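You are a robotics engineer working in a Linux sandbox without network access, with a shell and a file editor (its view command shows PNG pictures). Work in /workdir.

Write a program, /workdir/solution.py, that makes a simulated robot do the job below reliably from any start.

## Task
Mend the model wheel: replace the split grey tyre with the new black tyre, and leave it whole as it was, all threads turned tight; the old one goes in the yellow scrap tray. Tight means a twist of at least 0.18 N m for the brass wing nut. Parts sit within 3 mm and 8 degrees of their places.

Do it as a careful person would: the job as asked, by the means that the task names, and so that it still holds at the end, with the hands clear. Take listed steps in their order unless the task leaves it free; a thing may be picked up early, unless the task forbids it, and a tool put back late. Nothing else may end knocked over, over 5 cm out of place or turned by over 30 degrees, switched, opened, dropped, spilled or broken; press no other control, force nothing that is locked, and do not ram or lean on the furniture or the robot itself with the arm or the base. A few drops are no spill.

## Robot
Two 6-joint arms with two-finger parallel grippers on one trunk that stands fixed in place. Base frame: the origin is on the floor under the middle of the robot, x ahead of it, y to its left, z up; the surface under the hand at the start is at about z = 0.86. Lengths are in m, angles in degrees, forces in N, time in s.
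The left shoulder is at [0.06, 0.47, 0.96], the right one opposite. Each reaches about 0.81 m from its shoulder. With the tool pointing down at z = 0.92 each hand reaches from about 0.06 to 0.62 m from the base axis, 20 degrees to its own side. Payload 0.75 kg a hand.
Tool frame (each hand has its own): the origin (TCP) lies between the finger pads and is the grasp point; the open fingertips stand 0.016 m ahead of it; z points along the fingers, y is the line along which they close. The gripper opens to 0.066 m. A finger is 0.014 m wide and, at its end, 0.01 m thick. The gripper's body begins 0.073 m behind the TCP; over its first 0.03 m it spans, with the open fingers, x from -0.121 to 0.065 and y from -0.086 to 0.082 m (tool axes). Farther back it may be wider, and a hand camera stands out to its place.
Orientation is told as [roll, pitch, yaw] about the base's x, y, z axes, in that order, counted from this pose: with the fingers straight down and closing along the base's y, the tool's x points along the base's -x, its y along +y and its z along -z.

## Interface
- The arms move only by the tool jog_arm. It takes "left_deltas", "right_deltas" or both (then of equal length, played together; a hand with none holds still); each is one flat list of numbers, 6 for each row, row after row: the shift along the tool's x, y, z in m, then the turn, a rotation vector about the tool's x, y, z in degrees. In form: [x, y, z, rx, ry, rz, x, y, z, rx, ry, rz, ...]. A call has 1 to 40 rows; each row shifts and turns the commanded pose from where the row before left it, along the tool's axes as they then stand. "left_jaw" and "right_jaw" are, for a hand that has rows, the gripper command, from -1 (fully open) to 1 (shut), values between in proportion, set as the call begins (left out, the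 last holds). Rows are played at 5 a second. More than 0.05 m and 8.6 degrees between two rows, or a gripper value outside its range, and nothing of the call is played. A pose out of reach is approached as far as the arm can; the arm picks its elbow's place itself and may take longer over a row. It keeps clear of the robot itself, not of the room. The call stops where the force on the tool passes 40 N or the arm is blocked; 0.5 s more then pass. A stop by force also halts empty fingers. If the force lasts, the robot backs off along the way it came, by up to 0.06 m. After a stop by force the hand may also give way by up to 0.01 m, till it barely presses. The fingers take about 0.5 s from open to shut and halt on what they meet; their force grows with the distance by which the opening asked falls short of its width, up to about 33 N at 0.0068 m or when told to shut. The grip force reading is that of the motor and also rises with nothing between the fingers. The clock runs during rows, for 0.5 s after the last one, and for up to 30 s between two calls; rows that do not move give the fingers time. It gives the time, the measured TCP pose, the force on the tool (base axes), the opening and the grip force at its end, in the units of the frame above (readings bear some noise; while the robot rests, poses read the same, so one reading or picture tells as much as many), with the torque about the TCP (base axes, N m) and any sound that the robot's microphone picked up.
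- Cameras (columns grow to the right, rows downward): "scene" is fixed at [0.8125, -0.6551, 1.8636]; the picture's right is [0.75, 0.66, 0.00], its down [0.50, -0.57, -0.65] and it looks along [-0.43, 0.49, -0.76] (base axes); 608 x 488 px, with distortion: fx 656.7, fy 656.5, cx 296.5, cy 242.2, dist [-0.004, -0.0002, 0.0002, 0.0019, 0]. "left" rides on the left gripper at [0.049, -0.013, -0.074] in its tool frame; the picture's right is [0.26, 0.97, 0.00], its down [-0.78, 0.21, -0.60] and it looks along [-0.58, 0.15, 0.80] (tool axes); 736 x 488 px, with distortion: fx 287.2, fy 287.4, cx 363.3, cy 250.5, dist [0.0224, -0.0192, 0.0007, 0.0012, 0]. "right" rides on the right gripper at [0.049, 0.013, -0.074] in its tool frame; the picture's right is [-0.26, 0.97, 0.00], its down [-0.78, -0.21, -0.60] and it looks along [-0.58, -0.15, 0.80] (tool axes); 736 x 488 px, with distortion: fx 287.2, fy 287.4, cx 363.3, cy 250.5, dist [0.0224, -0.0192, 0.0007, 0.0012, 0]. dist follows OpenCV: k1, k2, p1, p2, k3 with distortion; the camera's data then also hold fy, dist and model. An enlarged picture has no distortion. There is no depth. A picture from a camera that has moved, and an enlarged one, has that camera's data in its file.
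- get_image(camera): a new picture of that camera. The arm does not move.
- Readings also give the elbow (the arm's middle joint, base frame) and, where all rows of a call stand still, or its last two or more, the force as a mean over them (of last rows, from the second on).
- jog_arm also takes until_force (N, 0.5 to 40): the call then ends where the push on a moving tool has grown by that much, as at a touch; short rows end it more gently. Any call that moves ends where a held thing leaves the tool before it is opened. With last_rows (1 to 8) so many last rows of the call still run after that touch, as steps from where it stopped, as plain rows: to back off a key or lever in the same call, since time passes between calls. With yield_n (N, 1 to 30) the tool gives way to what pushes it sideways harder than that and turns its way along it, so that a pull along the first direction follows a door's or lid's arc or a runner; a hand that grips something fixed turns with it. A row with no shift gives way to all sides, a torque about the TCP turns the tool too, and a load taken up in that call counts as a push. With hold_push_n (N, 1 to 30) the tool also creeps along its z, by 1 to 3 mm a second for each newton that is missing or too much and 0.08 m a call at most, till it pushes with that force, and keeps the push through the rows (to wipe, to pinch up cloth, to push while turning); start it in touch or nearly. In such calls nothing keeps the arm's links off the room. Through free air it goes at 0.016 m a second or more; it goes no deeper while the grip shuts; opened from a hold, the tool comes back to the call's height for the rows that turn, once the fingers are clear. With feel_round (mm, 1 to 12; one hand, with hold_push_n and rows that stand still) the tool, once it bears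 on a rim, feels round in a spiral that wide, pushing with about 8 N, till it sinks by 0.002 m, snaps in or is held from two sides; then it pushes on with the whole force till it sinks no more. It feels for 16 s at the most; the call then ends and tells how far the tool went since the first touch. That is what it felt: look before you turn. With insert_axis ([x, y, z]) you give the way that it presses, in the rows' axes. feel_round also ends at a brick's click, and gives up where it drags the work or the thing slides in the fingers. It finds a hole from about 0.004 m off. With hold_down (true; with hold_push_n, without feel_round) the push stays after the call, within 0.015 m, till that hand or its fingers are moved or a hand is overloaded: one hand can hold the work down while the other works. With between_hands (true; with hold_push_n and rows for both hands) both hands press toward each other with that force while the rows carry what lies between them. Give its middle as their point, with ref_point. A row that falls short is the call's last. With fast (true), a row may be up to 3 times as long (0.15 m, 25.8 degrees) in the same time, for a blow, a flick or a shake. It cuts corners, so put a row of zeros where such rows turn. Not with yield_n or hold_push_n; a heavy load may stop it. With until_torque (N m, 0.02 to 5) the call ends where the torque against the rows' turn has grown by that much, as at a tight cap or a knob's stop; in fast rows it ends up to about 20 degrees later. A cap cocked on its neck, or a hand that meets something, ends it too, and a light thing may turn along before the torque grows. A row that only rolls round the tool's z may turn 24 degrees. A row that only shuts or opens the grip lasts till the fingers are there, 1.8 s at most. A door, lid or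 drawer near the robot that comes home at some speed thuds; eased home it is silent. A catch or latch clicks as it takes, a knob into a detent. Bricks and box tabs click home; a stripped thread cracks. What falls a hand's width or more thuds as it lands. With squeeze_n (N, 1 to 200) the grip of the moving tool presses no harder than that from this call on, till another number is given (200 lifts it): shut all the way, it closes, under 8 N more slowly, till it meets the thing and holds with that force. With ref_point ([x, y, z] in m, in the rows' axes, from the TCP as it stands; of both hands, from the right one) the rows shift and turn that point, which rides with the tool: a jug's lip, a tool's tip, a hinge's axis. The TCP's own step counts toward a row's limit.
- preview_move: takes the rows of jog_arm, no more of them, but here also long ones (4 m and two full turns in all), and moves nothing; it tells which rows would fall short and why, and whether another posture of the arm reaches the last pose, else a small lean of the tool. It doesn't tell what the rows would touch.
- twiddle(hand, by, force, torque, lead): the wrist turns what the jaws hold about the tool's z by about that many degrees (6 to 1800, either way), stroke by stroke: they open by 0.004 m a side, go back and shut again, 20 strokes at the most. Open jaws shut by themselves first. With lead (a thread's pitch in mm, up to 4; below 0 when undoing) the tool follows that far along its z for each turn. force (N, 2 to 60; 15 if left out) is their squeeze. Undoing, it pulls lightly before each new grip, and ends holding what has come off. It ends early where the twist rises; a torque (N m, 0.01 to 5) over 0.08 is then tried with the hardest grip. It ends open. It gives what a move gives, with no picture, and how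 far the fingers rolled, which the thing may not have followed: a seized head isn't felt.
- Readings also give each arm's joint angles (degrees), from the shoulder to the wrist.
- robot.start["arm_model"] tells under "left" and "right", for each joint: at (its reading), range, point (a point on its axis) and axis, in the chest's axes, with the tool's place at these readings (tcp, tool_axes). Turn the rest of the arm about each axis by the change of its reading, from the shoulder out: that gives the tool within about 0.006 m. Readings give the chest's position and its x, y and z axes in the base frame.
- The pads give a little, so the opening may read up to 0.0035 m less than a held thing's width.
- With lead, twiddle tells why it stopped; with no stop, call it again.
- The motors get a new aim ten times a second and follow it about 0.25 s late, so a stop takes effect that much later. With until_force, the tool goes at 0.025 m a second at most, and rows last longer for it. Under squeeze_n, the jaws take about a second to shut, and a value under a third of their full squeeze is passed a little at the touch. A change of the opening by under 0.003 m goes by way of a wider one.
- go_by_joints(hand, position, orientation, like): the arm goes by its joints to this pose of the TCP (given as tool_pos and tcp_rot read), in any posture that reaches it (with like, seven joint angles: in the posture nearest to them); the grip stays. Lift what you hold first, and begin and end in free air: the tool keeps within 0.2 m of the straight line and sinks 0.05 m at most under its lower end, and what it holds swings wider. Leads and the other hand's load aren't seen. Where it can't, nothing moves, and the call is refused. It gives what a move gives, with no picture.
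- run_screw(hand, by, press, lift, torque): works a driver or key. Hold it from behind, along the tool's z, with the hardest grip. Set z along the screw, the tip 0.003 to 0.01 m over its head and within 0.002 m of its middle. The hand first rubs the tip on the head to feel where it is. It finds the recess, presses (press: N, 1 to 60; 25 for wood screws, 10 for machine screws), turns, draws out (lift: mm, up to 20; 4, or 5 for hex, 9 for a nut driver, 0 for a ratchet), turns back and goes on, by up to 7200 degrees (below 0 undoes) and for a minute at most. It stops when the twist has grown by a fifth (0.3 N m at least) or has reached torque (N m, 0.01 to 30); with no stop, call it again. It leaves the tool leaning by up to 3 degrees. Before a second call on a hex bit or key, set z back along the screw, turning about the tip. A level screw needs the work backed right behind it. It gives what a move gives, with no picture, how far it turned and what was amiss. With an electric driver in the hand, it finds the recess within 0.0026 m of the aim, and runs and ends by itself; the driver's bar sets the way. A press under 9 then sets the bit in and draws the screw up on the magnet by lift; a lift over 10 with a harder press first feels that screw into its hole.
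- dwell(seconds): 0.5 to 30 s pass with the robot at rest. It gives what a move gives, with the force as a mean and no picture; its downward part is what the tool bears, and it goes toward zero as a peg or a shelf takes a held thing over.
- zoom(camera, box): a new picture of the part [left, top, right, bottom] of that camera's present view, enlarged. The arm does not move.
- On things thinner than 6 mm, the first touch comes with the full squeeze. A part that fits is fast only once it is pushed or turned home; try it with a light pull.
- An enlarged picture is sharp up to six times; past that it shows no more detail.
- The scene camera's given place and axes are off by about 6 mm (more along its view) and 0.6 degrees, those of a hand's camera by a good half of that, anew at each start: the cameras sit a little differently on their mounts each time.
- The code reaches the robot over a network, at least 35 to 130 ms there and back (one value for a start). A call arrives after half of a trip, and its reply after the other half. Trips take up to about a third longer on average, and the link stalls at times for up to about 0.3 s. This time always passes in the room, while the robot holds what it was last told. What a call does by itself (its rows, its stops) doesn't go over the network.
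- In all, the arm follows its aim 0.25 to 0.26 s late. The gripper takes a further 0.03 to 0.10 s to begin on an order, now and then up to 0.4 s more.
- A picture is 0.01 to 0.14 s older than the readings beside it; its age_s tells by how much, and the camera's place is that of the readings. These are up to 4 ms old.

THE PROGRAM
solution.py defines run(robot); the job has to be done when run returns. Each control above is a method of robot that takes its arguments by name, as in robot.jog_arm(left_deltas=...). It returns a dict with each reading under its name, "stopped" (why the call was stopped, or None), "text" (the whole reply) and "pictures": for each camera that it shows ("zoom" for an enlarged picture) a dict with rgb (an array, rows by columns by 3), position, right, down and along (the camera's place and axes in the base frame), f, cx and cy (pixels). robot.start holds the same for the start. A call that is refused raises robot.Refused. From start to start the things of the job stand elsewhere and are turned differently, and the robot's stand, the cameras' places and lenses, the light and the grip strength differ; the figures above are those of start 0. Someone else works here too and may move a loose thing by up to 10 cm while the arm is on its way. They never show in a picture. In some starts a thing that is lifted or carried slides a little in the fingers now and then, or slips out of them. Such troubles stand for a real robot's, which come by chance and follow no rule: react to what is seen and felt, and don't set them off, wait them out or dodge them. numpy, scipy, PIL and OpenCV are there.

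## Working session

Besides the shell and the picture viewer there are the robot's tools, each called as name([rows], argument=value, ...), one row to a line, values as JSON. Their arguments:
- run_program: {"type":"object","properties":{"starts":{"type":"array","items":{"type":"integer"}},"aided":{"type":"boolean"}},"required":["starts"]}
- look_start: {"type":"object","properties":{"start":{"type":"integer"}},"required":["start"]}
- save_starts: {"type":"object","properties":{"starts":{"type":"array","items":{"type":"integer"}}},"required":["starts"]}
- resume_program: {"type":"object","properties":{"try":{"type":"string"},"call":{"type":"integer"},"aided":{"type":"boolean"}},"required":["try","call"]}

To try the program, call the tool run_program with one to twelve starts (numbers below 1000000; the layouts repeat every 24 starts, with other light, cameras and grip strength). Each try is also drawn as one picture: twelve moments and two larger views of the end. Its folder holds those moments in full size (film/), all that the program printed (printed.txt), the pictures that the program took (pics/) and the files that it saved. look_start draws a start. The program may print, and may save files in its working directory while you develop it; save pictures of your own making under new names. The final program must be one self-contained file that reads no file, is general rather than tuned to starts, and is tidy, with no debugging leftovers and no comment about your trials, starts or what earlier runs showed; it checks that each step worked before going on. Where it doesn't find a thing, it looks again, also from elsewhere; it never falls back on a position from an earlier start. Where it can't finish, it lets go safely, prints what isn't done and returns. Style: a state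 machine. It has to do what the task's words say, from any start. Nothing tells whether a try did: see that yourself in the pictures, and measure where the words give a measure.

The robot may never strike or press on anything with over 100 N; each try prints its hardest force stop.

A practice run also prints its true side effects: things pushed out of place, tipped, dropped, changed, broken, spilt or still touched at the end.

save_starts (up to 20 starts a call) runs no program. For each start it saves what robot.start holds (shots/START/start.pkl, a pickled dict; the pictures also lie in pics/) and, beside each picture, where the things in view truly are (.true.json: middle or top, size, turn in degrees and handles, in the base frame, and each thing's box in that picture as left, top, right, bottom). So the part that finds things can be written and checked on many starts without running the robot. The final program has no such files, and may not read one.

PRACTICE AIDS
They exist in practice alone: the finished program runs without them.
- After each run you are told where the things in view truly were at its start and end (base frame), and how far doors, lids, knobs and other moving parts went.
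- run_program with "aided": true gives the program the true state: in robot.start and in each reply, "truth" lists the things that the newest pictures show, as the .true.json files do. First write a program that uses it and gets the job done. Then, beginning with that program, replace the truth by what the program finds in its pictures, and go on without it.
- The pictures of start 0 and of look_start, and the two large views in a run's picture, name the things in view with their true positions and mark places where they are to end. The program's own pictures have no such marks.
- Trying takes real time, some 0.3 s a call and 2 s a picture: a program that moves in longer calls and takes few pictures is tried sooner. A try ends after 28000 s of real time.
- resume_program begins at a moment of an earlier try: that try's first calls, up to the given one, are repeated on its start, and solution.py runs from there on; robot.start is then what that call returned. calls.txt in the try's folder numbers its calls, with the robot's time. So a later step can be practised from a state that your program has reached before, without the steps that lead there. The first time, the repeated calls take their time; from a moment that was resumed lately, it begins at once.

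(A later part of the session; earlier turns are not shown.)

run_program(starts=[4,13], aided=true)

```text
start 4: the program ran to its end; ended at 210 s after 232 calls; force stops 0; side effects: none; picture: runs/026_start4/film.png
truly, at the start (base frame, m): new black tyre middle [0.332, -0.074, 0.872], turned 77.0 degrees; red bead ring middle [0.4, -0.07, 0.922], turned -90.0 degrees; brass wing nut middle [0.4, -0.07, 0.935], turned -90.0 degrees; split grey tyre middle [0.4, -0.07, 0.906], turned -90.0 degrees; yellow scrap tray top [0.403, 0.079, 0.864], turned -65.0 degrees; yellow scrap tray middle [0.403, 0.079, 0.872], turned -65.0 degrees; failed grey print with shifted layers middle [0.556, -0.169, 0.867], turned 164.0 degrees; right catch of the spare battery middle [0.596, -0.05, 0.919], slid to -0.0 (shut 0.0, open 0.003); battery charger plug middle [0.65, 0.148, 0.96], turned 0.0 degrees; battery charger cord middle [0.625, 0.09, 0.874]; spare drill battery middle [0.63, -0.05, 0.918], turned 0.0 degrees; battery charger middle [0.63, -0.07, 0.884], turned 0.0 degrees
truly, at the end (base frame, m): new black tyre middle [0.332, -0.074, 0.872], turned 77.0 degrees; red bead ring middle [0.4, -0.07, 0.922], turned -90.0 degrees; brass wing nut middle [0.4, -0.07, 0.935], turned -90.0 degrees; split grey tyre middle [0.4, -0.07, 0.906], turned -90.0 degrees; yellow scrap tray top [0.403, 0.079, 0.864], turned -65.0 degrees; silver wheel rim middle [0.4, -0.07, 0.912], turned -90.0 degrees; yellow scrap tray middle [0.403, 0.079, 0.872], turned -65.0 degrees; failed grey print with shifted layers middle [0.556, -0.169, 0.867], turned 164.0 degrees; spare drill battery middle [0.63, -0.05, 0.918], turned 0.0 degrees; battery charger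 middle [0.63, -0.07, 0.884], turned 0.0 degrees; battery charger cord middle [0.625, 0.09, 0.874]; battery charger plug middle [0.65, 0.148, 0.96], turned 0.0 degrees; wooden backing block middle [0.65, -0.29, 0.879], turned 94.0 degrees; failed green print with shifted layers middle [0.765, -0.008, 0.864], turned 90.0 degrees; failed purple print with shifted layers middle [0.776, 0.038, 0.866], turned 127.0 degrees; sanding block middle [0.8, -0.12, 0.875], turned 170.0 degrees
truly, parts that move: right catch of the spare battery slides from 0 (shut) to 3 (open) mm: -0 at the start, -0 to -0 on the way, -0 at the end
joint 0 fast lag [0.07 0.08 0.17 0.06]
joint 1 fast lag [-0.26 -2.5  -1.91 -0.23]
joint 2 fast lag [0.8  0.46 1.63 1.76]
joint 3 fast lag [ 0.1  -0.64 -0.77  0.08]
joint 4 fast lag [ 0.33 -0.43 -0.49  0.33]
joint 1 step 0.12 rows 4 moved 61 26 13 4 -2 8 -18 23 -1 -5 -1 18 -1 -1 | lag -9 -22 -23 -16 -2 3 32 22 34 51 64 57 70 83
joint 1 step -0.12 rows 4 moved -7 -8 -2 2 -27 -11 0 1 3 -12 -61 -0 6 -6 | lag -111 -113 -122 -134 -119 -119 -131 -142 -157 -156 -106 -116 -133 -138
joint 1 step 0.12 rows 1 moved -4 1 35 -2 65 -0 -1 14 -2 -2 -4 16 90 -3 | lag 33 45 22 36 -17 -5 8 6 20 34 50 46 -32 -17
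joint 1 step -0.12 rows 1 moved -40 -9 2 -69 -9 1 9 -14 5 2 -59 -7 8 -22 | lag -171 -174 -187 -126 -129 -141 -160 -158 -174 -188 -140 -143 -162 -153
joint 1 step 0.25 rows 1 moved 74 23 60 18 24 59 -6 3 | lag 43 45 10 18 19 -15 16 38
joint 1 step -0.25 rows 1 moved -101 1 1 -73 2 -52 -8 0 | lag -138 -164 -188 -135 -161 -132 -145 -170
joint 0 step 0.06 rows 1 moved 0 1 6 19 1 1 10 8 2 17 4 25 | lag 24 29 29 16 21 26 23 21 25 14 17 -2
joint 0 step -0.06 rows 1 moved -0 -9 -15 -2 0 -19 -2 -11 -3 -15 -2 -13 | lag -27 -24 -15 -19 -25 -13 -16 -11 -14 -6 -10 -3
joint 2 step 0.12 rows 1 moved 8 35 5 -10 0 10 24 11 0 49 4 -12 | lag -53 -75 -68 -46 -34 -30 -42 -41 -29 -65 -57 -33
joint 2 step -0.12 rows 1 moved -12 -54 -25 -39 2 15 4 71 -9 -36 -63 11 | lag -40 2 15 43 30 3 -13 -90 -93 -72 -22 -46
joint 4 step 0.12 rows 1 moved 60 0 58 0 -2 55 2 -25 12 31 2 -8 | lag 33 45 -0 12 26 -17 -7 29 29 10 20 39
joint 4 step -0.12 rows 1 moved 38 3 0 27 -25 16 -166 8 6 25 12 5 | lag -29 -44 -56 -97 -84 -111 38 18 1 -36 -61 -79
joint 3 step 0.18 rows 1 moved 0 41 41 0 0 41 0 41 0 31 0 41 | lag 23 -0 -23 -5 13 -10 8 -15 3 -10 8 -15
joint 3 step -0.18 rows 1 moved -41 -10 -31 -10 0 -41 -0 -41 0 -31 -10 -31 | lag -39 -47 -35 -43 -61 -38 -56 -33 -51 -38 -46 -33

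start 13: the program ran to its end; ended at 220 s after 232 calls; force stops 0; side effects: none; picture: runs/026_start13/film.png
truly, at the start (base frame, m): new black tyre middle [0.42, -0.136, 0.872], turned 12.0 degrees; red bead ring middle [0.4, -0.07, 0.922], turned -90.0 degrees; brass wing nut middle [0.4, -0.07, 0.935], turned -90.0 degrees; split grey tyre middle [0.4, -0.07, 0.906], turned -90.0 degrees; yellow scrap tray top [0.45, 0.079, 0.864], turned -87.0 degrees; yellow scrap tray middle [0.45, 0.079, 0.872], turned -87.0 degrees; failed grey print with shifted layers middle [0.556, -0.169, 0.867], turned 164.0 degrees; right catch of the spare battery middle [0.597, -0.05, 0.919], slid to -0.0 (shut 0.0, open 0.003); battery charger plug middle [0.65, 0.148, 0.96], turned 0.0 degrees; spare drill battery middle [0.63, -0.05, 0.918], turned 0.0 degrees; battery charger cord middle [0.625, 0.09, 0.874]; battery charger middle [0.63, -0.07, 0.884], turned 0.0 degrees; wooden backing block middle [0.65, -0.29, 0.879], turned 94.0 degrees
truly, at the end (base frame, m): new black tyre middle [0.42, -0.136, 0.872], turned 12.0 degrees; red bead ring middle [0.4, -0.07, 0.922], turned -90.0 degrees; brass wing nut middle [0.4, -0.07, 0.935], turned -90.0 degrees; split grey tyre middle [0.4, -0.07, 0.906], turned -90.0 degrees; yellow scrap tray top [0.45, 0.079, 0.864], turned -87.0 degrees; silver wheel rim middle [0.4, -0.07, 0.912], turned -90.0 degrees; yellow scrap tray middle [0.45, 0.079, 0.872], turned -87.0 degrees; right catch of the spare battery middle [0.597, -0.05, 0.919], slid to -0.0 (shut 0.0, open 0.003); failed grey print with shifted layers middle [0.556, -0.169, 0.867], turned 164.0 degrees; spare drill battery middle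 [0.63, -0.05, 0.918], turned 0.0 degrees; battery charger middle [0.63, -0.07, 0.884], turned 0.0 degrees; battery charger cord middle [0.625, 0.09, 0.874]; battery charger plug middle [0.65, 0.148, 0.96], turned 0.0 degrees; wooden backing block middle [0.65, -0.29, 0.879], turned 94.0 degrees; failed green print with shifted layers middle [0.765, -0.008, 0.864], turned 90.0 degrees; failed purple print with shifted layers middle [0.776, 0.038, 0.866], turned 127.0 degrees
truly, parts that move: right catch of the spare battery slides from 0 (shut) to 3 (open) mm: -0 at the start, -0 to -0 on the way, -0 at the end
joint 0 fast lag [ 0.1   0.07 -0.05  0.17]
joint 1 fast lag [ 0.12 -1.61 -1.83 -0.15]
joint 2 fast lag [0.59 0.57 0.89 0.58]
joint 3 fast lag [ 0.29 -0.05 -0.17  0.16]
joint 4 fast lag [-0.34 -0.74 -1.05  0.32]
joint 1 step 0.12 rows 4 moved 17 -3 17 14 -1 -2 6 34 -2 -5 14 7 2 10 | lag -1 14 9 7 20 34 38 16 29 46 44 49 59 60
joint 1 step -0.12 rows 4 moved 2 -11 -8 -12 -7 2 -18 9 -12 -38 -13 -15 -12 7 | lag -131 -130 -133 -133 -135 -150 -142 -163 -164 -137 -135 -129 -127 -145
joint 1 step 0.12 rows 1 moved -1 38 82 4 40 -6 -5 -1 1 10 -0 -1 0 28 | lag 87 61 -10 -1 -30 -11 6 19 30 32 45 58 70 54
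joint 1 step -0.12 rows 1 moved -10 -1 -26 -15 4 -27 -5 -1 3 -33 4 -26 -6 -13 | lag -175 -186 -168 -165 -179 -164 -170 -180 -195 -173 -190 -174 -179 -176
joint 1 step 0.25 rows 1 moved 5 17 40 19 15 83 29 -7 | lag 31 40 25 31 41 -16 -20 11
joint 1 step -0.25 rows 1 moved -10 4 -38 -4 -94 -8 10 -91 | lag -195 -223 -207 -227 -155 -171 -204 -134
joint 0 step 0.06 rows 1 moved 1 0 5 16 10 1 9 17 2 0 0 6 | lag 17 23 24 15 11 16 13 2 6 12 18 18
joint 0 step -0.06 rows 1 moved -1 -13 -8 -12 -14 -1 -6 -6 -5 -8 -6 -2 | lag -34 -27 -25 -19 -11 -16 -16 -16 -17 -15 -15 -19
joint 2 step 0.12 rows 1 moved 41 11 39 52 7 32 1 6 -22 108 10 -17 | lag 37 39 12 -26 -22 -38 -27 -21 13 -78 -74 -47
joint 2 step -0.12 rows 1 moved 20 -9 -74 -39 0 -14 -19 0 -57 -21 0 21 | lag -41 -45 17 46 34 37 44 32 78 90 78 45
joint 4 step 0.12 rows 1 moved -8 41 6 -20 12 29 24 3 -2 -20 54 -9 | lag 24 -4 3 34 34 17 5 14 28 57 16 35
joint 4 step -0.12 rows 1 moved -5 -7 -95 11 -3 4 -1 -49 0 24 -21 -3 | lag -101 -107 -24 -48 -57 -73 -86 -49 -61 -97 -88 -97
joint 3 step 0.18 rows 1 moved 0 41 0 31 20 10 41 -0 -0 41 10 0 | lag 31 8 26 14 11 19 -5 13 32 9 17 35
joint 3 step -0.18 rows 1 moved -10 -41 -0 -40 0 0 -72 -0 -0 -0 -41 -10 | lag -31 -8 -26 -3 -21 -39 15 -3 -21 -39 -16 -24
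```

```bash
cd /workdir && ls && cat build.py && cat src/a_core.py
```

```text
__pycache__
base.py
body.py
build.py
dev.py
e1.py
lib.py
pics
runs
shots
show.py
solution.py
src
start0
t1.py
t10.py
t11.py
t12.py
t13.py
t14.py
t15.py
t16.py
t17.py
t2.py
t3.py
t4.py
t5.py
t6.py
t7.py
t8.py
t9.py
tmp
vis.py
import sys
parts=[open(f'src/{n}.py').read() for n in ('a_core','b_vision','c_job')]
text=''.join(parts)
if len(sys.argv)>1 and sys.argv[1]=='final':
    text=''.join(l for l in text.splitlines(True) if not l.rstrip().endswith('#D'))
else:
    text+=open('src/z_debug.py').read()+''.join(open(f).read() for f in sys.argv[1:])
compile(text,'solution.py','exec'); open('solution.py','w').write(text)
from functools import cached_property

import cv2
import numpy as np
from scipy.optimize import least_squares
from scipy.spatial import ConvexHull
from scipy.spatial.transform import Rotation

TABLE = 0.86
UP = np.array([0.0, 0.0, 1.0])
FINGERS_DOWN = np.diag([-1.0, 1.0, -1.0])
STILL = [0.0] * 6


class Failed(Exception):
    """A step that cannot be finished."""


def turn(rotvec):
    return Rotation.from_rotvec(rotvec).as_matrix()


def rotvec_of(matrix):
    return Rotation.from_matrix(matrix).as_rotvec()


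def spin(degrees):
    return turn(UP * np.radians(degrees))


def wrap(degrees, period=360.0):
    return (degrees + period / 2) % period - period / 2


def bearing(vector):
    return np.degrees(np.arctan2(vector[1], vector[0]))


def along(degrees):
    return np.array([np.cos(np.radians(degrees)), np.sin(np.radians(degrees)), 0.0])


def at(place, z):
    return np.array([place[0], place[1], z])


def apart(a, b):
    return float(np.hypot(a[0] - b[0], a[1] - b[1]))


def yaw_of(axes):
    return bearing(spin(-90) @ axes[:, 1])


def pointing_down(yaw, lean=0.0):
    """Tool axes with the fingers down, or leaning out by some degrees toward the yaw."""
    return spin(yaw) @ turn([0.0, -np.radians(lean), 0.0]) @ FINGERS_DOWN


def righting(axis):
    """The least turn that stands this axis upright."""
    return Rotation.align_vectors([UP], [axis])[0].as_matrix()


def ball(centre, radius):
    ways = np.array([way for way in np.ndindex(3, 3, 3) if way != (1, 1, 1)]) - 1
    return centre + radius * ways / np.linalg.norm(ways, axis=1)[:, None]


class Reading:
    """What the motors tell of one arm at one moment."""

    def __init__(self, reply, side):
        self.place = np.array(reply[side + '_tool_pos'])
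        self.axes = Rotation.from_euler('xyz', reply[side + '_tcp_rot'], degrees=True).as_matrix() @ FINGERS_DOWN
        self.joints = np.radians(reply[side + '_joint angles'])[Arm.JOINTS]
        self.gap = reply[side + '_finger_gap']
        self.force = np.array(reply[side + '_ft_force'])
        self.torque = np.array(reply[side + '_torque'])


class Link:
    """The line to the robot; it keeps the newest readings."""

    def __init__(self, robot):
        self.robot = robot
        self.reply = robot.start

    def call(self, control, **arguments):
        reply = getattr(self.robot, control)(**arguments)
        if 'left_tool_pos' in reply:
            self.reply = reply
        return reply


class Arm:
    JOINTS = [0, 1, 3, 4, 5, 6]
    HAND_LENGTH = 0.2
    STRETCH = 0.594
    ROLL_LIMIT = 168.0

    def __init__(self, link, side, start):
        self.link, self.side = link, side
        self.outward = 1.0 if side == 'left' else -1.0
        model = start['arm_model'][side]
        chest, chest_axes = np.array(start['chest position']), np.array(start['chest axes']).T
        self.rest = np.radians(model['at'])[self.JOINTS]
        self.pivots = np.array(model['point'])[self.JOINTS] @ chest_axes.T + chest
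        self.hinges = np.array(model['axis'])[self.JOINTS] @ chest_axes.T
        self.hinges /= np.linalg.norm(self.hinges, axis=1)[:, None]
        self.rest_place = chest_axes @ model['tcp'] + chest
        self.shoulder = self.pivots[1]
        self.error = np.zeros(15)
        now, picture = Reading(start, side), start['pictures'][side]
        self.lens_place = now.axes.T @ (picture['position'] - now.place)
        self.lens_axes = now.axes.T @ np.c_[picture['right'], picture['down'], picture['along']]
        self.lens = picture['f'], picture['cx'], picture['cy'], picture['rgb'].shape[1], picture['rgb'].shape[0]

    def now(self):
        return Reading(self.link.reply, self.side)

    def chain(self, joints):
        """Tool place, tool turn since the start, and Jacobian of the place."""
        axes, shift, hinges, pivots = np.eye(3), np.zeros(3), [], []
        for hinge, pivot, angle in zip(self.hinges, self.pivots, joints - self.rest):
            hinges.append(axes @ hinge)
            pivots.append(axes @ pivot + shift)
            step = turn(hinge * angle)
            shift = shift + axes @ (pivot - step @ pivot)
            axes = axes @ step
        place = axes @ self.rest_place + shift
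        return place, axes, np.cross(hinges, place - np.array(pivots)).T

    def pose(self, reading=None, error=None):
        """The tool's true pose: the reading with the joint offsets and the base shift put right."""
        reading = reading or self.now()
        error = self.error if error is None else error
        read_place, read_axes, _ = self.chain(reading.joints)
        true_place, true_axes, _ = self.chain(reading.joints + error[:6])
        return reading.place + true_place - read_place + error[6:9], true_axes @ read_axes.T @ reading.axes

    def azimuth(self, place):
        return bearing(place - self.shoulder)

    def slack(self, place, axes):
        """How much of the arm's stretch is left over at this pose."""
        return self.STRETCH - np.linalg.norm(place - self.error[6:9] - self.HAND_LENGTH * axes[:, 2] - self.shoulder, axis=-1)

    def lean_for(self, place, yaw=None):
        """The least lean that reaches this place."""
        yaw = self.azimuth(place) if yaw is None else yaw
        return next((lean for lean in range(0, 42, 2) if self.slack(place, pointing_down(yaw, lean)) > 0), np.inf)

    def rows_to(self, place, axes, step=0.03):
        start, start_axes = self.pose()
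        skew = self.now().axes @ start_axes.T
        yaws = [self.azimuth(p) + wrap(yaw_of(a) - self.azimuth(p)) for p, a in ((start, start_axes), (place, axes))]
        if abs(wrap(yaws[1] - yaws[0])) < 10:
            yaws[1] = yaws[0] + wrap(yaws[1] - yaws[0])
        leans = [rotvec_of(a @ pointing_down(y).T) for a, y in zip((start_axes, axes), yaws)]
        swing = abs(yaws[1] - yaws[0]) + np.degrees(np.linalg.norm(leans[1] - leans[0]))
        count = max(1, int(np.ceil(np.linalg.norm(place - start) / step)), int(np.ceil(swing / 8.2)))
        rows, before = [], start_axes
        for share in np.arange(1, count + 1) / count:
            after = turn(leans[0] + share * (leans[1] - leans[0])) @ pointing_down(yaws[0] + share * (yaws[1] - yaws[0]))
            rows += [*(skew @ before).T @ (place - start) / count, *np.degrees(rotvec_of(before.T @ after))]
            before = after
        return rows

    def jog(self, rows, jaw=None, **options):
        self.rows = rows  #D
        if jaw is not None:
            options[self.side + '_jaw'] = float(jaw)
        for first in range(0, len(rows), 240):
            reply = self.link.call('jog_arm', **{self.side + '_deltas': [float(v) for v in rows[first:first + 240]]}, **options)
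            trace(self, rows[first:first + 240], reply)  #D
            if reply['stopped']:
                break
        return reply

    def move(self, place, axes, step=0.03, **options):
        return self.jog(self.rows_to(place, axes, step), **options)

    def roll(self, degrees, advance=0.0, step=20.0, **options):
        count = int(np.ceil(abs(degrees) / step))
        return self.jog([0, 0, advance / count, 0, 0, degrees / count] * count, **options)

    def open_to(self, gap, wait=3, **options):
        return self.jog(STILL * wait, jaw=np.clip(1 - gap / 0.033, -1, 1), **options)

    def nudge(self, shift, roll=0.0, count=1, **options):
        """A small shift by waist, shoulder and wrist pitch alone, so that the other joints stay put."""
        now = self.now()
        before, before_axes, jacobian = self.chain(now.joints)
        change = np.zeros(6)
        change[[0, 1, 4]] = np.linalg.solve(jacobian[:, [0, 1, 4]], shift)
        after, after_axes, _ = self.chain(now.joints + change)
        count = max(count, int(np.ceil(abs(roll) / 8)))
        rows, axes = [], now.axes
        for share in np.arange(1, count + 1) / count:
            turned = turn(share * rotvec_of(after_axes @ before_axes.T)) @ now.axes @ spin(share * roll)
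            rows += [*axes.T @ (after - before) / count, *np.degrees(rotvec_of(axes.T @ turned))]
            axes = turned
        return self.jog(rows, **options)

    def sideways(self, place, slack):
        """The share of the level miss that is worth putting right now."""
        here = self.pose()[0]
        ways = np.array([along(self.azimuth(here)), along(self.azimuth(here) + 90)])
        miss = ways @ (place - here)
        return 0.7 * (miss * (np.abs(miss) > slack)) @ ways

    def settle(self, place, axes, side=0.001, height=0.0015, tries=12):
        """Creep up on a pose against the joints' friction."""
        boost, last = 1.0, None
        for attempt in range(tries):
            here, here_axes = self.pose()
            miss, twist = place - here, np.degrees(np.linalg.norm(rotvec_of(axes @ here_axes.T)))
            if np.linalg.norm(miss) > 0.02 or twist > 2.0:
                self.move(here + miss * (1.0 if np.linalg.norm(miss) > 0.02 else 0.6), axes)
                continue
            if apart(place, here) < side and abs(miss[2]) < height:
                return True
            stuck = last is not None and abs(miss[2] - last) < 0.0005
            boost, last = boost * 1.7 if stuck else 1.0, miss[2]
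            rise = 0.7 * miss[2] if abs(miss[2]) > 0.6 * height else 0.0
            self.nudge(self.sideways(place, side / 2) + UP * np.clip(rise * boost, -max(abs(rise), 0.004), max(abs(rise), 0.004)))
        return False

    def box_round(self, points):
        """The part of the hand camera's view that holds these points."""
        f, cx, cy, width, height = self.lens
        place, axes = self.pose()
        seen = ((points - place) @ axes - self.lens_place - self.error[9:12]) @ self.lens_axes
        pixels = [cx, cy] + f * seen[:, :2] / np.maximum(seen[:, 2:], 0.02)
        size = np.array([width, height])
        half = size / 2 * np.clip((np.ptp(pixels, axis=0) / size).max(), 1 / 6, 1)
        middle = np.clip((pixels.min(axis=0) + pixels.max(axis=0)) / 2, half, size - half)
        return np.r_[middle - half, middle + half]

    def look(self, box=None):
        """A picture from the hand at rest: of a box, or of the whole view."""
        self.jog(STILL * 2)
        box = [0, 0, *self.lens[3:]] if box is None else box
        return View(self.link.call('zoom', camera=self.side, box=[int(round(v)) for v in box])['pictures']['zoom'], self)
```

```bash
cd /workdir && cat src/b_vision.py
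```

```text
class Pose:
    """Where a part is: the middle of its foot, and its axes."""

    def __init__(self, place, axes=np.eye(3)):
        self.place, self.axes = np.asarray(place, float), axes

    def __mul__(self, other):
        return Pose(self.carry(other.place), self.axes @ other.axes)

    def inverse(self):
        return Pose(-self.axes.T @ self.place, self.axes.T)

    def carry(self, points):
        return self.place + np.asarray(points) @ self.axes.T

    @property
    def tilt(self):
        return np.degrees(np.arccos(np.clip(self.axes[2, 2], -1, 1)))

    @property
    def yaw(self):
        return bearing(self.axes[:, 0])


class View:
    """An undistorted picture with the pose of its camera."""

    def __init__(self, picture, arm=None):
        self.rgb, self.arm = picture['rgb'], arm
        self.f, self.middle = picture['f'], np.array([picture['cx'], picture['cy']])
        self.size = np.array(self.rgb.shape[1::-1])
        self.place = np.array(picture['position'])
        self.axes = np.c_[picture['right'], picture['down'], picture['along']]
        if arm:
            self.reading = arm.now()
            self.correct()
        self.smooth = cv2.GaussianBlur(self.rgb.astype(np.float32), (0, 0), 0.7) + 2
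        grey = self.smooth.min(axis=2)
        self.balance(np.median(self.smooth[grey >= np.percentile(grey, 85)], axis=0))

    def balance(self, white):
        self.white, self.colour = white, self.smooth / white
        self.tone = cv2.GaussianBlur(np.log(self.colour + 0.1), (0, 0), 0.8)

    def correct(self, error=None):
        error = self.arm.error if error is None else error
        self.tool = Pose(*self.arm.pose(self.reading, error))
        self.place = self.tool.carry(self.arm.lens_place + error[9:12])
        self.axes = self.tool.axes @ turn(error[12:15]) @ self.arm.lens_axes

    def project(self, points):
        seen = (np.asarray(points) - self.place) @ self.axes
        return self.middle + self.f * seen[..., :2] / np.maximum(seen[..., 2:], 1e-3)

    def on_level(self, pixels, z):
        pixels = np.asarray(pixels, float)
        rays = np.concatenate([(pixels - self.middle) / self.f, np.ones(pixels.shape[:-1] + (1,))], axis=-1) @ self.axes.T
        return self.place + rays * (z - self.place[2]) / rays[..., 2:]

    def scale(self, point):
        """Pixels to a metre at this point."""
        return self.f / max((point - self.place) @ self.axes[:, 2], 0.02)

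    def shows(self, pixels):
        return np.all((pixels > 2) & (pixels < self.size - 3), axis=-1)

    @cached_property
    def masks(self):
        r, g, b = self.colour.transpose(2, 0, 1)
        light, dim = np.maximum(np.maximum(r, g), b), np.minimum(np.minimum(r, g), b)
        plain = light < 1.6 * dim
        return {'red': (r > 1.55 * b) & (r > 1.7 * g),
                'yellow': (b < 0.66 * g) & (r < 1.7 * g),
                'blue': (b > 1.55 * r) & (g > 1.15 * r),
                'black': plain & (light < 0.5),
                'grey': plain & (light > 0.3) & (light < 0.85) & (b > 1.06 * r),
                'silver': plain & (light > 0.3),
                'table': (light > 0.55) & (light < 1.2 * dim)}

    @cached_property
    def slopes(self):
        return [cv2.Sobel(self.tone, cv2.CV_32F, *way, scale=1 / 8) for way in ((1, 0), (0, 1))]

    @cached_property
    def edge_maps(self):
        """At half size, for eight directions: how clearly the colour steps across that direction."""
        small = cv2.resize(self.tone, None, fx=0.5, fy=0.5, interpolation=cv2.INTER_AREA)
        dx, dy = (cv2.Sobel(small, cv2.CV_32F, *way, scale=1 / 8) for way in ((1, 0), (0, 1)))
        steps = [np.linalg.norm(dx * np.cos(angle) + dy * np.sin(angle), axis=2) for angle in np.arange(8) * np.pi / 8]
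        clear = [np.maximum(steps[k] - 1.5 * steps[k - 4], 0).astype(np.float32) for k in range(8)]
        return [cv2.GaussianBlur(c / (c + 0.04), (0, 0), 0.8) for c in clear]


class Shape:
    """A part made of tubes round its z axis and of convex slabs, with the edges that show on it; given in mm."""

    def __init__(self, colour, tubes, circles, slabs=(), faces=(), symmetry=0):
        self.colour, self.symmetry = colour, symmetry
        self.tubes = np.array(tubes) / 1000
        self.slabs = [ConvexHull(np.vstack(slab) / 1000).equations for slab in slabs]
        curves = [self.circle(*circle) for circle in circles]
        for slab in slabs:
            curves += [self.line(side[k - 1], side[k]) for side in slab for k in range(len(side))]
            curves += [self.line(*pair) for pair in zip(*slab)]
        self.points, self.tangents = (np.vstack(column) for column in zip(*curves))
        self.skin = np.vstack([self.circle(*face)[0] for face in faces])
        self.middle = UP * self.points[:, 2].max() / 2
        self.radius = np.linalg.norm(self.points - self.middle, axis=1).max()

    @staticmethod
    def circle(radius, z, x=0, y=0):
        ways = np.array([along(angle) for angle in np.linspace(0, 360, int(12 + 2 * radius), endpoint=False)])
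        return (ways * radius + [x, y, z]) / 1000, np.cross(UP, ways)

    @staticmethod
    def line(start, end):
        way = np.subtract(end, start)
        count = int(np.ceil(np.sqrt(np.linalg.norm(way))) + 1)
        return (start + np.outer((np.arange(count) + 0.5) / count, way)) / 1000, np.tile(way / np.linalg.norm(way), (count, 1))

    def hides(self, points, eye):
        ways = (eye - points) / np.linalg.norm(eye - points, axis=1)[:, None]
        probes = points[:, None] + ways[:, None] * (0.0006 * np.arange(1, 28) ** 1.4)[:, None]
        r, z, margin = np.hypot(probes[..., 0], probes[..., 1]), probes[..., 2], 0.0002
        inside = np.zeros(r.shape, bool)
        for bore, outer, low, high in self.tubes:
            inside |= (r > bore + margin) & (r < outer - margin) & (z > low + margin) & (z < high - margin)
        for planes in self.slabs:
            inside |= (probes @ planes[:, :3].T + planes[:, 3]).max(axis=-1) < -margin
        return inside.any(axis=1)

    def outline(self, view, pose):
        """The edge points in sight, their pixels, and the directions across the edges there."""
        pixels = view.project(pose.carry(self.points))
        ways = view.project(pose.carry(self.points + 1e-4 * self.tangents)) - pixels
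        normals = ways[:, ::-1] * [1, -1] / (np.linalg.norm(ways, axis=1)[:, None] + 1e-9)
        seen = view.shows(pixels) & ~self.hides(self.points, pose.inverse().carry(view.place))
        return self.points[seen], pixels[seen], normals[seen]

    def skin_pixels(self, view, pose):
        pixels = view.project(pose.carry(self.skin))
        return pixels[view.shows(pixels) & ~self.hides(self.skin, pose.inverse().carry(view.place))]


def wing(side):
    profile = [(6.5, 2.6), (14.2, 6.3), (17, 12.2), (16.2, 16.8), (10.5, 16.8), (6.5, 10)]
    return [[(side * x, y, z) for x, z in profile] for y in (-1.5, 1.5)]


def tyre(colour):
    circles = [(15.4, 23), (15.4, 1), (16.3, 23.8), (16.3, 0.2), (28.9, 22.6), (28.9, 1.4)]
    return Shape(colour, [(15.4, 27, 1, 23), (16.3, 26, 0, 24)], circles, faces=[(21, 24), (21, 0)])


NUT = Shape('yellow', [(3.5, 7, 0, 10)], [(6.9, 0.2), (6.9, 10), (3.7, 0.2), (3.7, 10)], [wing(1), wing(-1)],
            [(5.3, 0), (5.3, 10), (7, 7), (1, 17, 13.5), (1, 17, -13.5)], symmetry=180)
RING = Shape('red', [(3.7, 21, 0, 8)], [(20.9, 0.2), (20.9, 7.7), (3.8, 0.2), (3.8, 7.8)], faces=[(13, 0), (13, 8)])
OLD_TYRE, NEW_TYRE = tyre('grey'), tyre('black')
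RIM = Shape('silver', [(-1, 21, 0, 4), (-1, 15, 4, 26.5), (-1, 13.5, 26, 28), (-1, 3, 27, 42)],
            [(21, 0), (21, 4), (15, 4), (15, 26.5), (13.5, 28), (3, 28), (2.25, 43)], faces=[(18, 4), (9, 28)])
WHEEL = Shape('red', [(-1, 29, 34, 58), (-1, 21, 57, 66), (3.5, 7, 65, 76)],
              [(20.9, 58.2), (20.9, 65.7), (6.9, 76), (3.7, 76)] + [(3.5, 7, x, y) for x in (-27, 27) for y in (-27, 27)],
              faces=[(13, 66)], symmetry=90)


def sample(image, pixels):
    pixels = pixels.astype(np.float32)
    return cv2.remap(image, pixels[..., 0], pixels[..., 1], cv2.INTER_LINEAR, borderMode=cv2.BORDER_REPLICATE)


def edges_near(view, shape, pose, reach):
    """For each edge point in sight: the clearest edge of the picture within reach across it."""
    points, pixels, normals = shape.outline(view, pose)
    if not len(points):
        return points, pixels, normals, np.zeros(0)
    width = max(2.0, reach * view.scale(pose.place))
    offsets = np.arange(-int(width) - 2, int(width) + 3)
    dx, dy = (sample(slope, pixels[:, None] + offsets[:, None] * normals[:, None]) for slope in view.slopes)
    nx, ny = normals.T[..., None, None]
    step = np.linalg.norm(dx * nx + dy * ny, axis=2)
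    clear = np.maximum(step - 1.5 * np.linalg.norm(dy * nx - dx * ny, axis=2), 0)[:, 1:-1]
    peak = (step[:, 1:-1] >= step[:, :-2]) & (step[:, 1:-1] > step[:, 2:])
    worth = peak * clear / (clear + 0.025) * np.exp(-(offsets[1:-1] / width) ** 2)
    rows, best = np.arange(len(points)), worth.argmax(axis=1)
    before, top, after = (step[rows, best + k] for k in range(3))
    found = offsets[best + 1] + np.clip((after - before) / (2 * (2 * top - before - after) + 1e-9), -0.5, 0.5)
    return points, pixels + found[:, None] * normals, normals, worth[rows, best]


def likeness(views, shape, pose):
    """From 0 to 1: how well the pictures bear out the edges and the colour of a part at this pose."""
    marks = []
    for view in views:
        worth, skin = edges_near(view, shape, pose, 0.0004)[3], shape.skin_pixels(view, pose).astype(int)
        painted = view.masks[shape.colour][skin[:, 1], skin[:, 0]].sum() / max(len(skin), 5)
        marks.append(worth.sum() / max(len(worth), 30) * min(1.0, 0.2 + painted))
    return float(np.mean(marks))


def slide(view, shape, pose, reach):
    """The best shift of the part's outline over the picture: its mark and its pixels."""
    _, pixels, normals = shape.outline(view, pose)
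    skin = shape.skin_pixels(view, pose)
    if len(pixels) < 20 or not len(skin):
        return 0.0, np.zeros(2)
    span = int(min(reach * view.scale(pose.place) / 2, 120)) + 1
    painted = cv2.resize(view.masks[shape.colour].astype(np.float32), None, fx=0.5, fy=0.5, interpolation=cv2.INTER_AREA)
    maps = [np.pad(m, span) for m in view.edge_maps + [painted]]

    def mean_over(spots, layers):
        return sum(maps[k][v:v + 2 * span + 1, u:u + 2 * span + 1] for (u, v), k in zip((spots / 2).astype(int), layers)) / len(spots)

    directions = np.round(np.arctan2(normals[:, 1], normals[:, 0]) * 8 / np.pi).astype(int) % 8
    marks = mean_over(pixels, directions) * np.minimum(1.0, 0.2 + mean_over(skin, [8] * len(skin)))
    v, u = np.unravel_index(marks.argmax(), marks.shape)
    return float(marks[v, u]), 2.0 * np.array([u - span, v - span])


def solve(misses, start, rounds=4):
    """Gauss-Newton with a unit prior; misses gives pixel misses and their weights, and far ones count less."""
    x = start.copy()
    for _ in range(rounds):
        miss, weight = misses(x)
        jacobian = np.array([misses(x + 1e-3 * step)[0] - miss for step in np.eye(len(x))]).T / 1e-3
        weight = weight / (1 + (miss / max(1.0, 2 * np.sqrt(np.average(np.minimum(miss ** 2, 100), weights=weight + 1e-9)) / 2)) ** 2)
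        x -= np.linalg.solve(jacobian.T @ (jacobian * weight[:, None]) + np.eye(len(x)), jacobian.T @ (miss * weight) + x)
    return x


def refine(views, shape, pose, slack, frame=np.eye(3), reaches=(0.002, 0.0012, 0.0007, 0.0005)):
    """Fit the pose to the edges; slack is the doubt along (mm) and about (degrees) the frame's axes."""
    doubt, middle = np.r_[np.array(slack[:3]) / 1000, np.radians(slack[3:])], pose.carry(shape.middle)

    def moved(x):
        axes = turn(frame @ (x * doubt)[3:]) @ pose.axes
        return Pose(middle + frame @ (x * doubt)[:3] - axes @ shape.middle, axes)

    def misses(x):
        now = moved(x)
        miss = [((view.project(now.carry(hit[0])) - hit[1]) * hit[2]).sum(axis=1) for view, hit in zip(views, hits)]
        return np.concatenate(miss), 0.5 * np.concatenate([hit[3] for hit in hits])

    x = np.zeros(6)
    for reach in reaches:
        hits = [edges_near(view, shape, moved(x), reach) for view in views]
        if sum(len(hit[0]) for hit in hits):
            x = solve(misses, x, 2)
    return moved(x)


def match(views, shape, guesses, reach, slack, frame=np.eye(3), keep=3):
    """The pose that fits best, found from these guesses within reach of them, and its likeness."""
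    view, ranked = views[0], []
    for guess in guesses:
        mark, shift = slide(view, shape, guess, reach)
        middle = guess.carry(shape.middle)
        ranked.append((mark, Pose(guess.place + view.on_level(view.project(middle) + shift, middle[2]) - middle, guess.axes)))
    starts = [pose for _, pose in sorted(ranked, key=lambda entry: -entry[0])[:keep]]
    best = max((refine(views, shape, pose, slack, frame) for pose in starts), key=lambda pose: likeness(views, shape, pose))
    best = refine(views, shape, best, slack, frame, (0.001, 0.0007, 0.0005))
    record(views, shape, best)  #D
    return best, likeness(views, shape, best)


def tip_corners(view):
    return view.tool.carry([[0.0083, side * view.reading.gap / 2, 0.016] for side in (-1, 1)])


def find_tips(views):
    """The pixels of the fingertips' corners, from pictures of one box with different backgrounds."""
    view = views[0]
    light = np.max([v.colour.max(axis=2) for v in views], axis=0)
    dark = cv2.morphologyEx((light < 0.62).astype(np.uint8), cv2.MORPH_OPEN, np.ones((2, 2), np.uint8))
    labels = cv2.connectedComponents(dark, connectivity=4)[1]
    found = []
    for side, corner in zip((-1, 1), tip_corners(view)):
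        shifts = np.array([[0, 0, 0], [1, 0, 0], [0, -side, 0], [-2, 2 * side, -14]]) / 1000
        pixel, ahead, inward, body = view.project(corner + shifts @ view.tool.axes.T)
        way = sum((end - pixel) / np.linalg.norm(end - pixel) for end in (ahead, inward))
        u, v = np.clip(body, 0, view.size - 1).astype(int)
        spots = np.argwhere((labels == labels[v, u]) & (dark > 0))[:, ::-1]
        spots = spots[np.linalg.norm(spots - pixel, axis=1) < 0.016 * view.scale(corner)]
        if not len(spots):
            return None
        found.append(spots[np.argsort(spots @ way)[-3:]].mean(axis=0))
    return np.array(found)


def adjust(arm, views, hits, pose, tips=None):
    """Find the arm's errors from the edges, in several pictures, of a part at this pose."""
    doubt = np.r_[np.radians([1.0, 1.0, 1.0, 3, 3, 2.5]), 0.012, 0.012, 0.003, [0.004] * 3, np.radians([0.4] * 3)]

    def misses(x):
        miss, weight = [], []
        for view, (points, pixels, normals, worth) in zip(views, hits):
            view.correct(x * doubt)
            miss.append(((view.project(pose.carry(points)) - pixels) * normals).sum(axis=1))
            weight.append(0.5 * worth)
        if tips is not None:
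            miss.append((views[0].project(tip_corners(views[0])) - tips).ravel() / 5)
            weight.append(np.full(4, 100.0))
        return np.concatenate(miss), np.concatenate(weight)

    arm.error = solve(misses, arm.error / doubt, 5) * doubt
    for view in views:
        view.correct()


class Chart:
    """The table round a place, seen from straight above."""
    CELL = 0.002

    def __init__(self, centre, reach):
        self.corner = np.asarray(centre[:2]) - reach
        steps = np.arange(int(2 * reach / self.CELL)) * self.CELL
        self.places = self.corner + np.stack(np.meshgrid(steps, steps, indexing='ij'), axis=-1)

    def painted(self, view, colour, z):
        pixels = view.project(np.dstack([self.places, np.full(self.places.shape[:2], z)]))
        return sample(view.masks[colour].astype(np.float32), pixels) * view.shows(pixels)

    def disc(self, radius):
        count = int(radius / self.CELL)
        inside = np.hypot(*np.mgrid[-count:count + 1, -count:count + 1]) <= radius / self.CELL
        return inside.astype(np.float32)

    def patches(self, view, colour, z, radius, count=4):
        """The likeliest places of a patch of this colour and size, with their marks."""
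        painted = self.painted(view, colour, z)
        inner, outer = self.disc(radius), self.disc(1.3 * radius + 0.01)
        within, about = (cv2.filter2D(painted, -1, disc, borderType=cv2.BORDER_CONSTANT) for disc in (inner, outer))
        marks = within / inner.sum() - 1.5 * (about - within) / (outer.sum() - inner.sum())
        found = []
        for _ in range(count):
            cell = np.unravel_index(marks.argmax(), marks.shape)
            found.append((at(self.places[cell], z), float(marks[cell])))
            marks[np.linalg.norm(self.places - self.places[cell], axis=-1) < radius + 0.01] = -1
        return found

    def survey(self, views, ignore=None):
        """Note how much bare table lies round each cell; ignore is the middle and radius of a part."""
        bare = np.max([self.painted(view, 'table', TABLE) for view in views], axis=0) > 0.5
        if ignore:
            bare |= np.linalg.norm(self.places - ignore[0][:2], axis=-1) < ignore[1]
        bare = cv2.morphologyEx(bare.astype(np.uint8), cv2.MORPH_CLOSE, np.ones((3, 3), np.uint8))
        self.room = cv2.distanceTransform(np.pad(bare, 1), cv2.DIST_L2, 5)[1:-1, 1:-1] * self.CELL
        return self

    def room_at(self, places):
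        cells = np.clip((np.asarray(places)[..., :2] - self.corner) / self.CELL, 0, len(self.room) - 1).astype(int)
        return self.room[cells[..., 0], cells[..., 1]]
```

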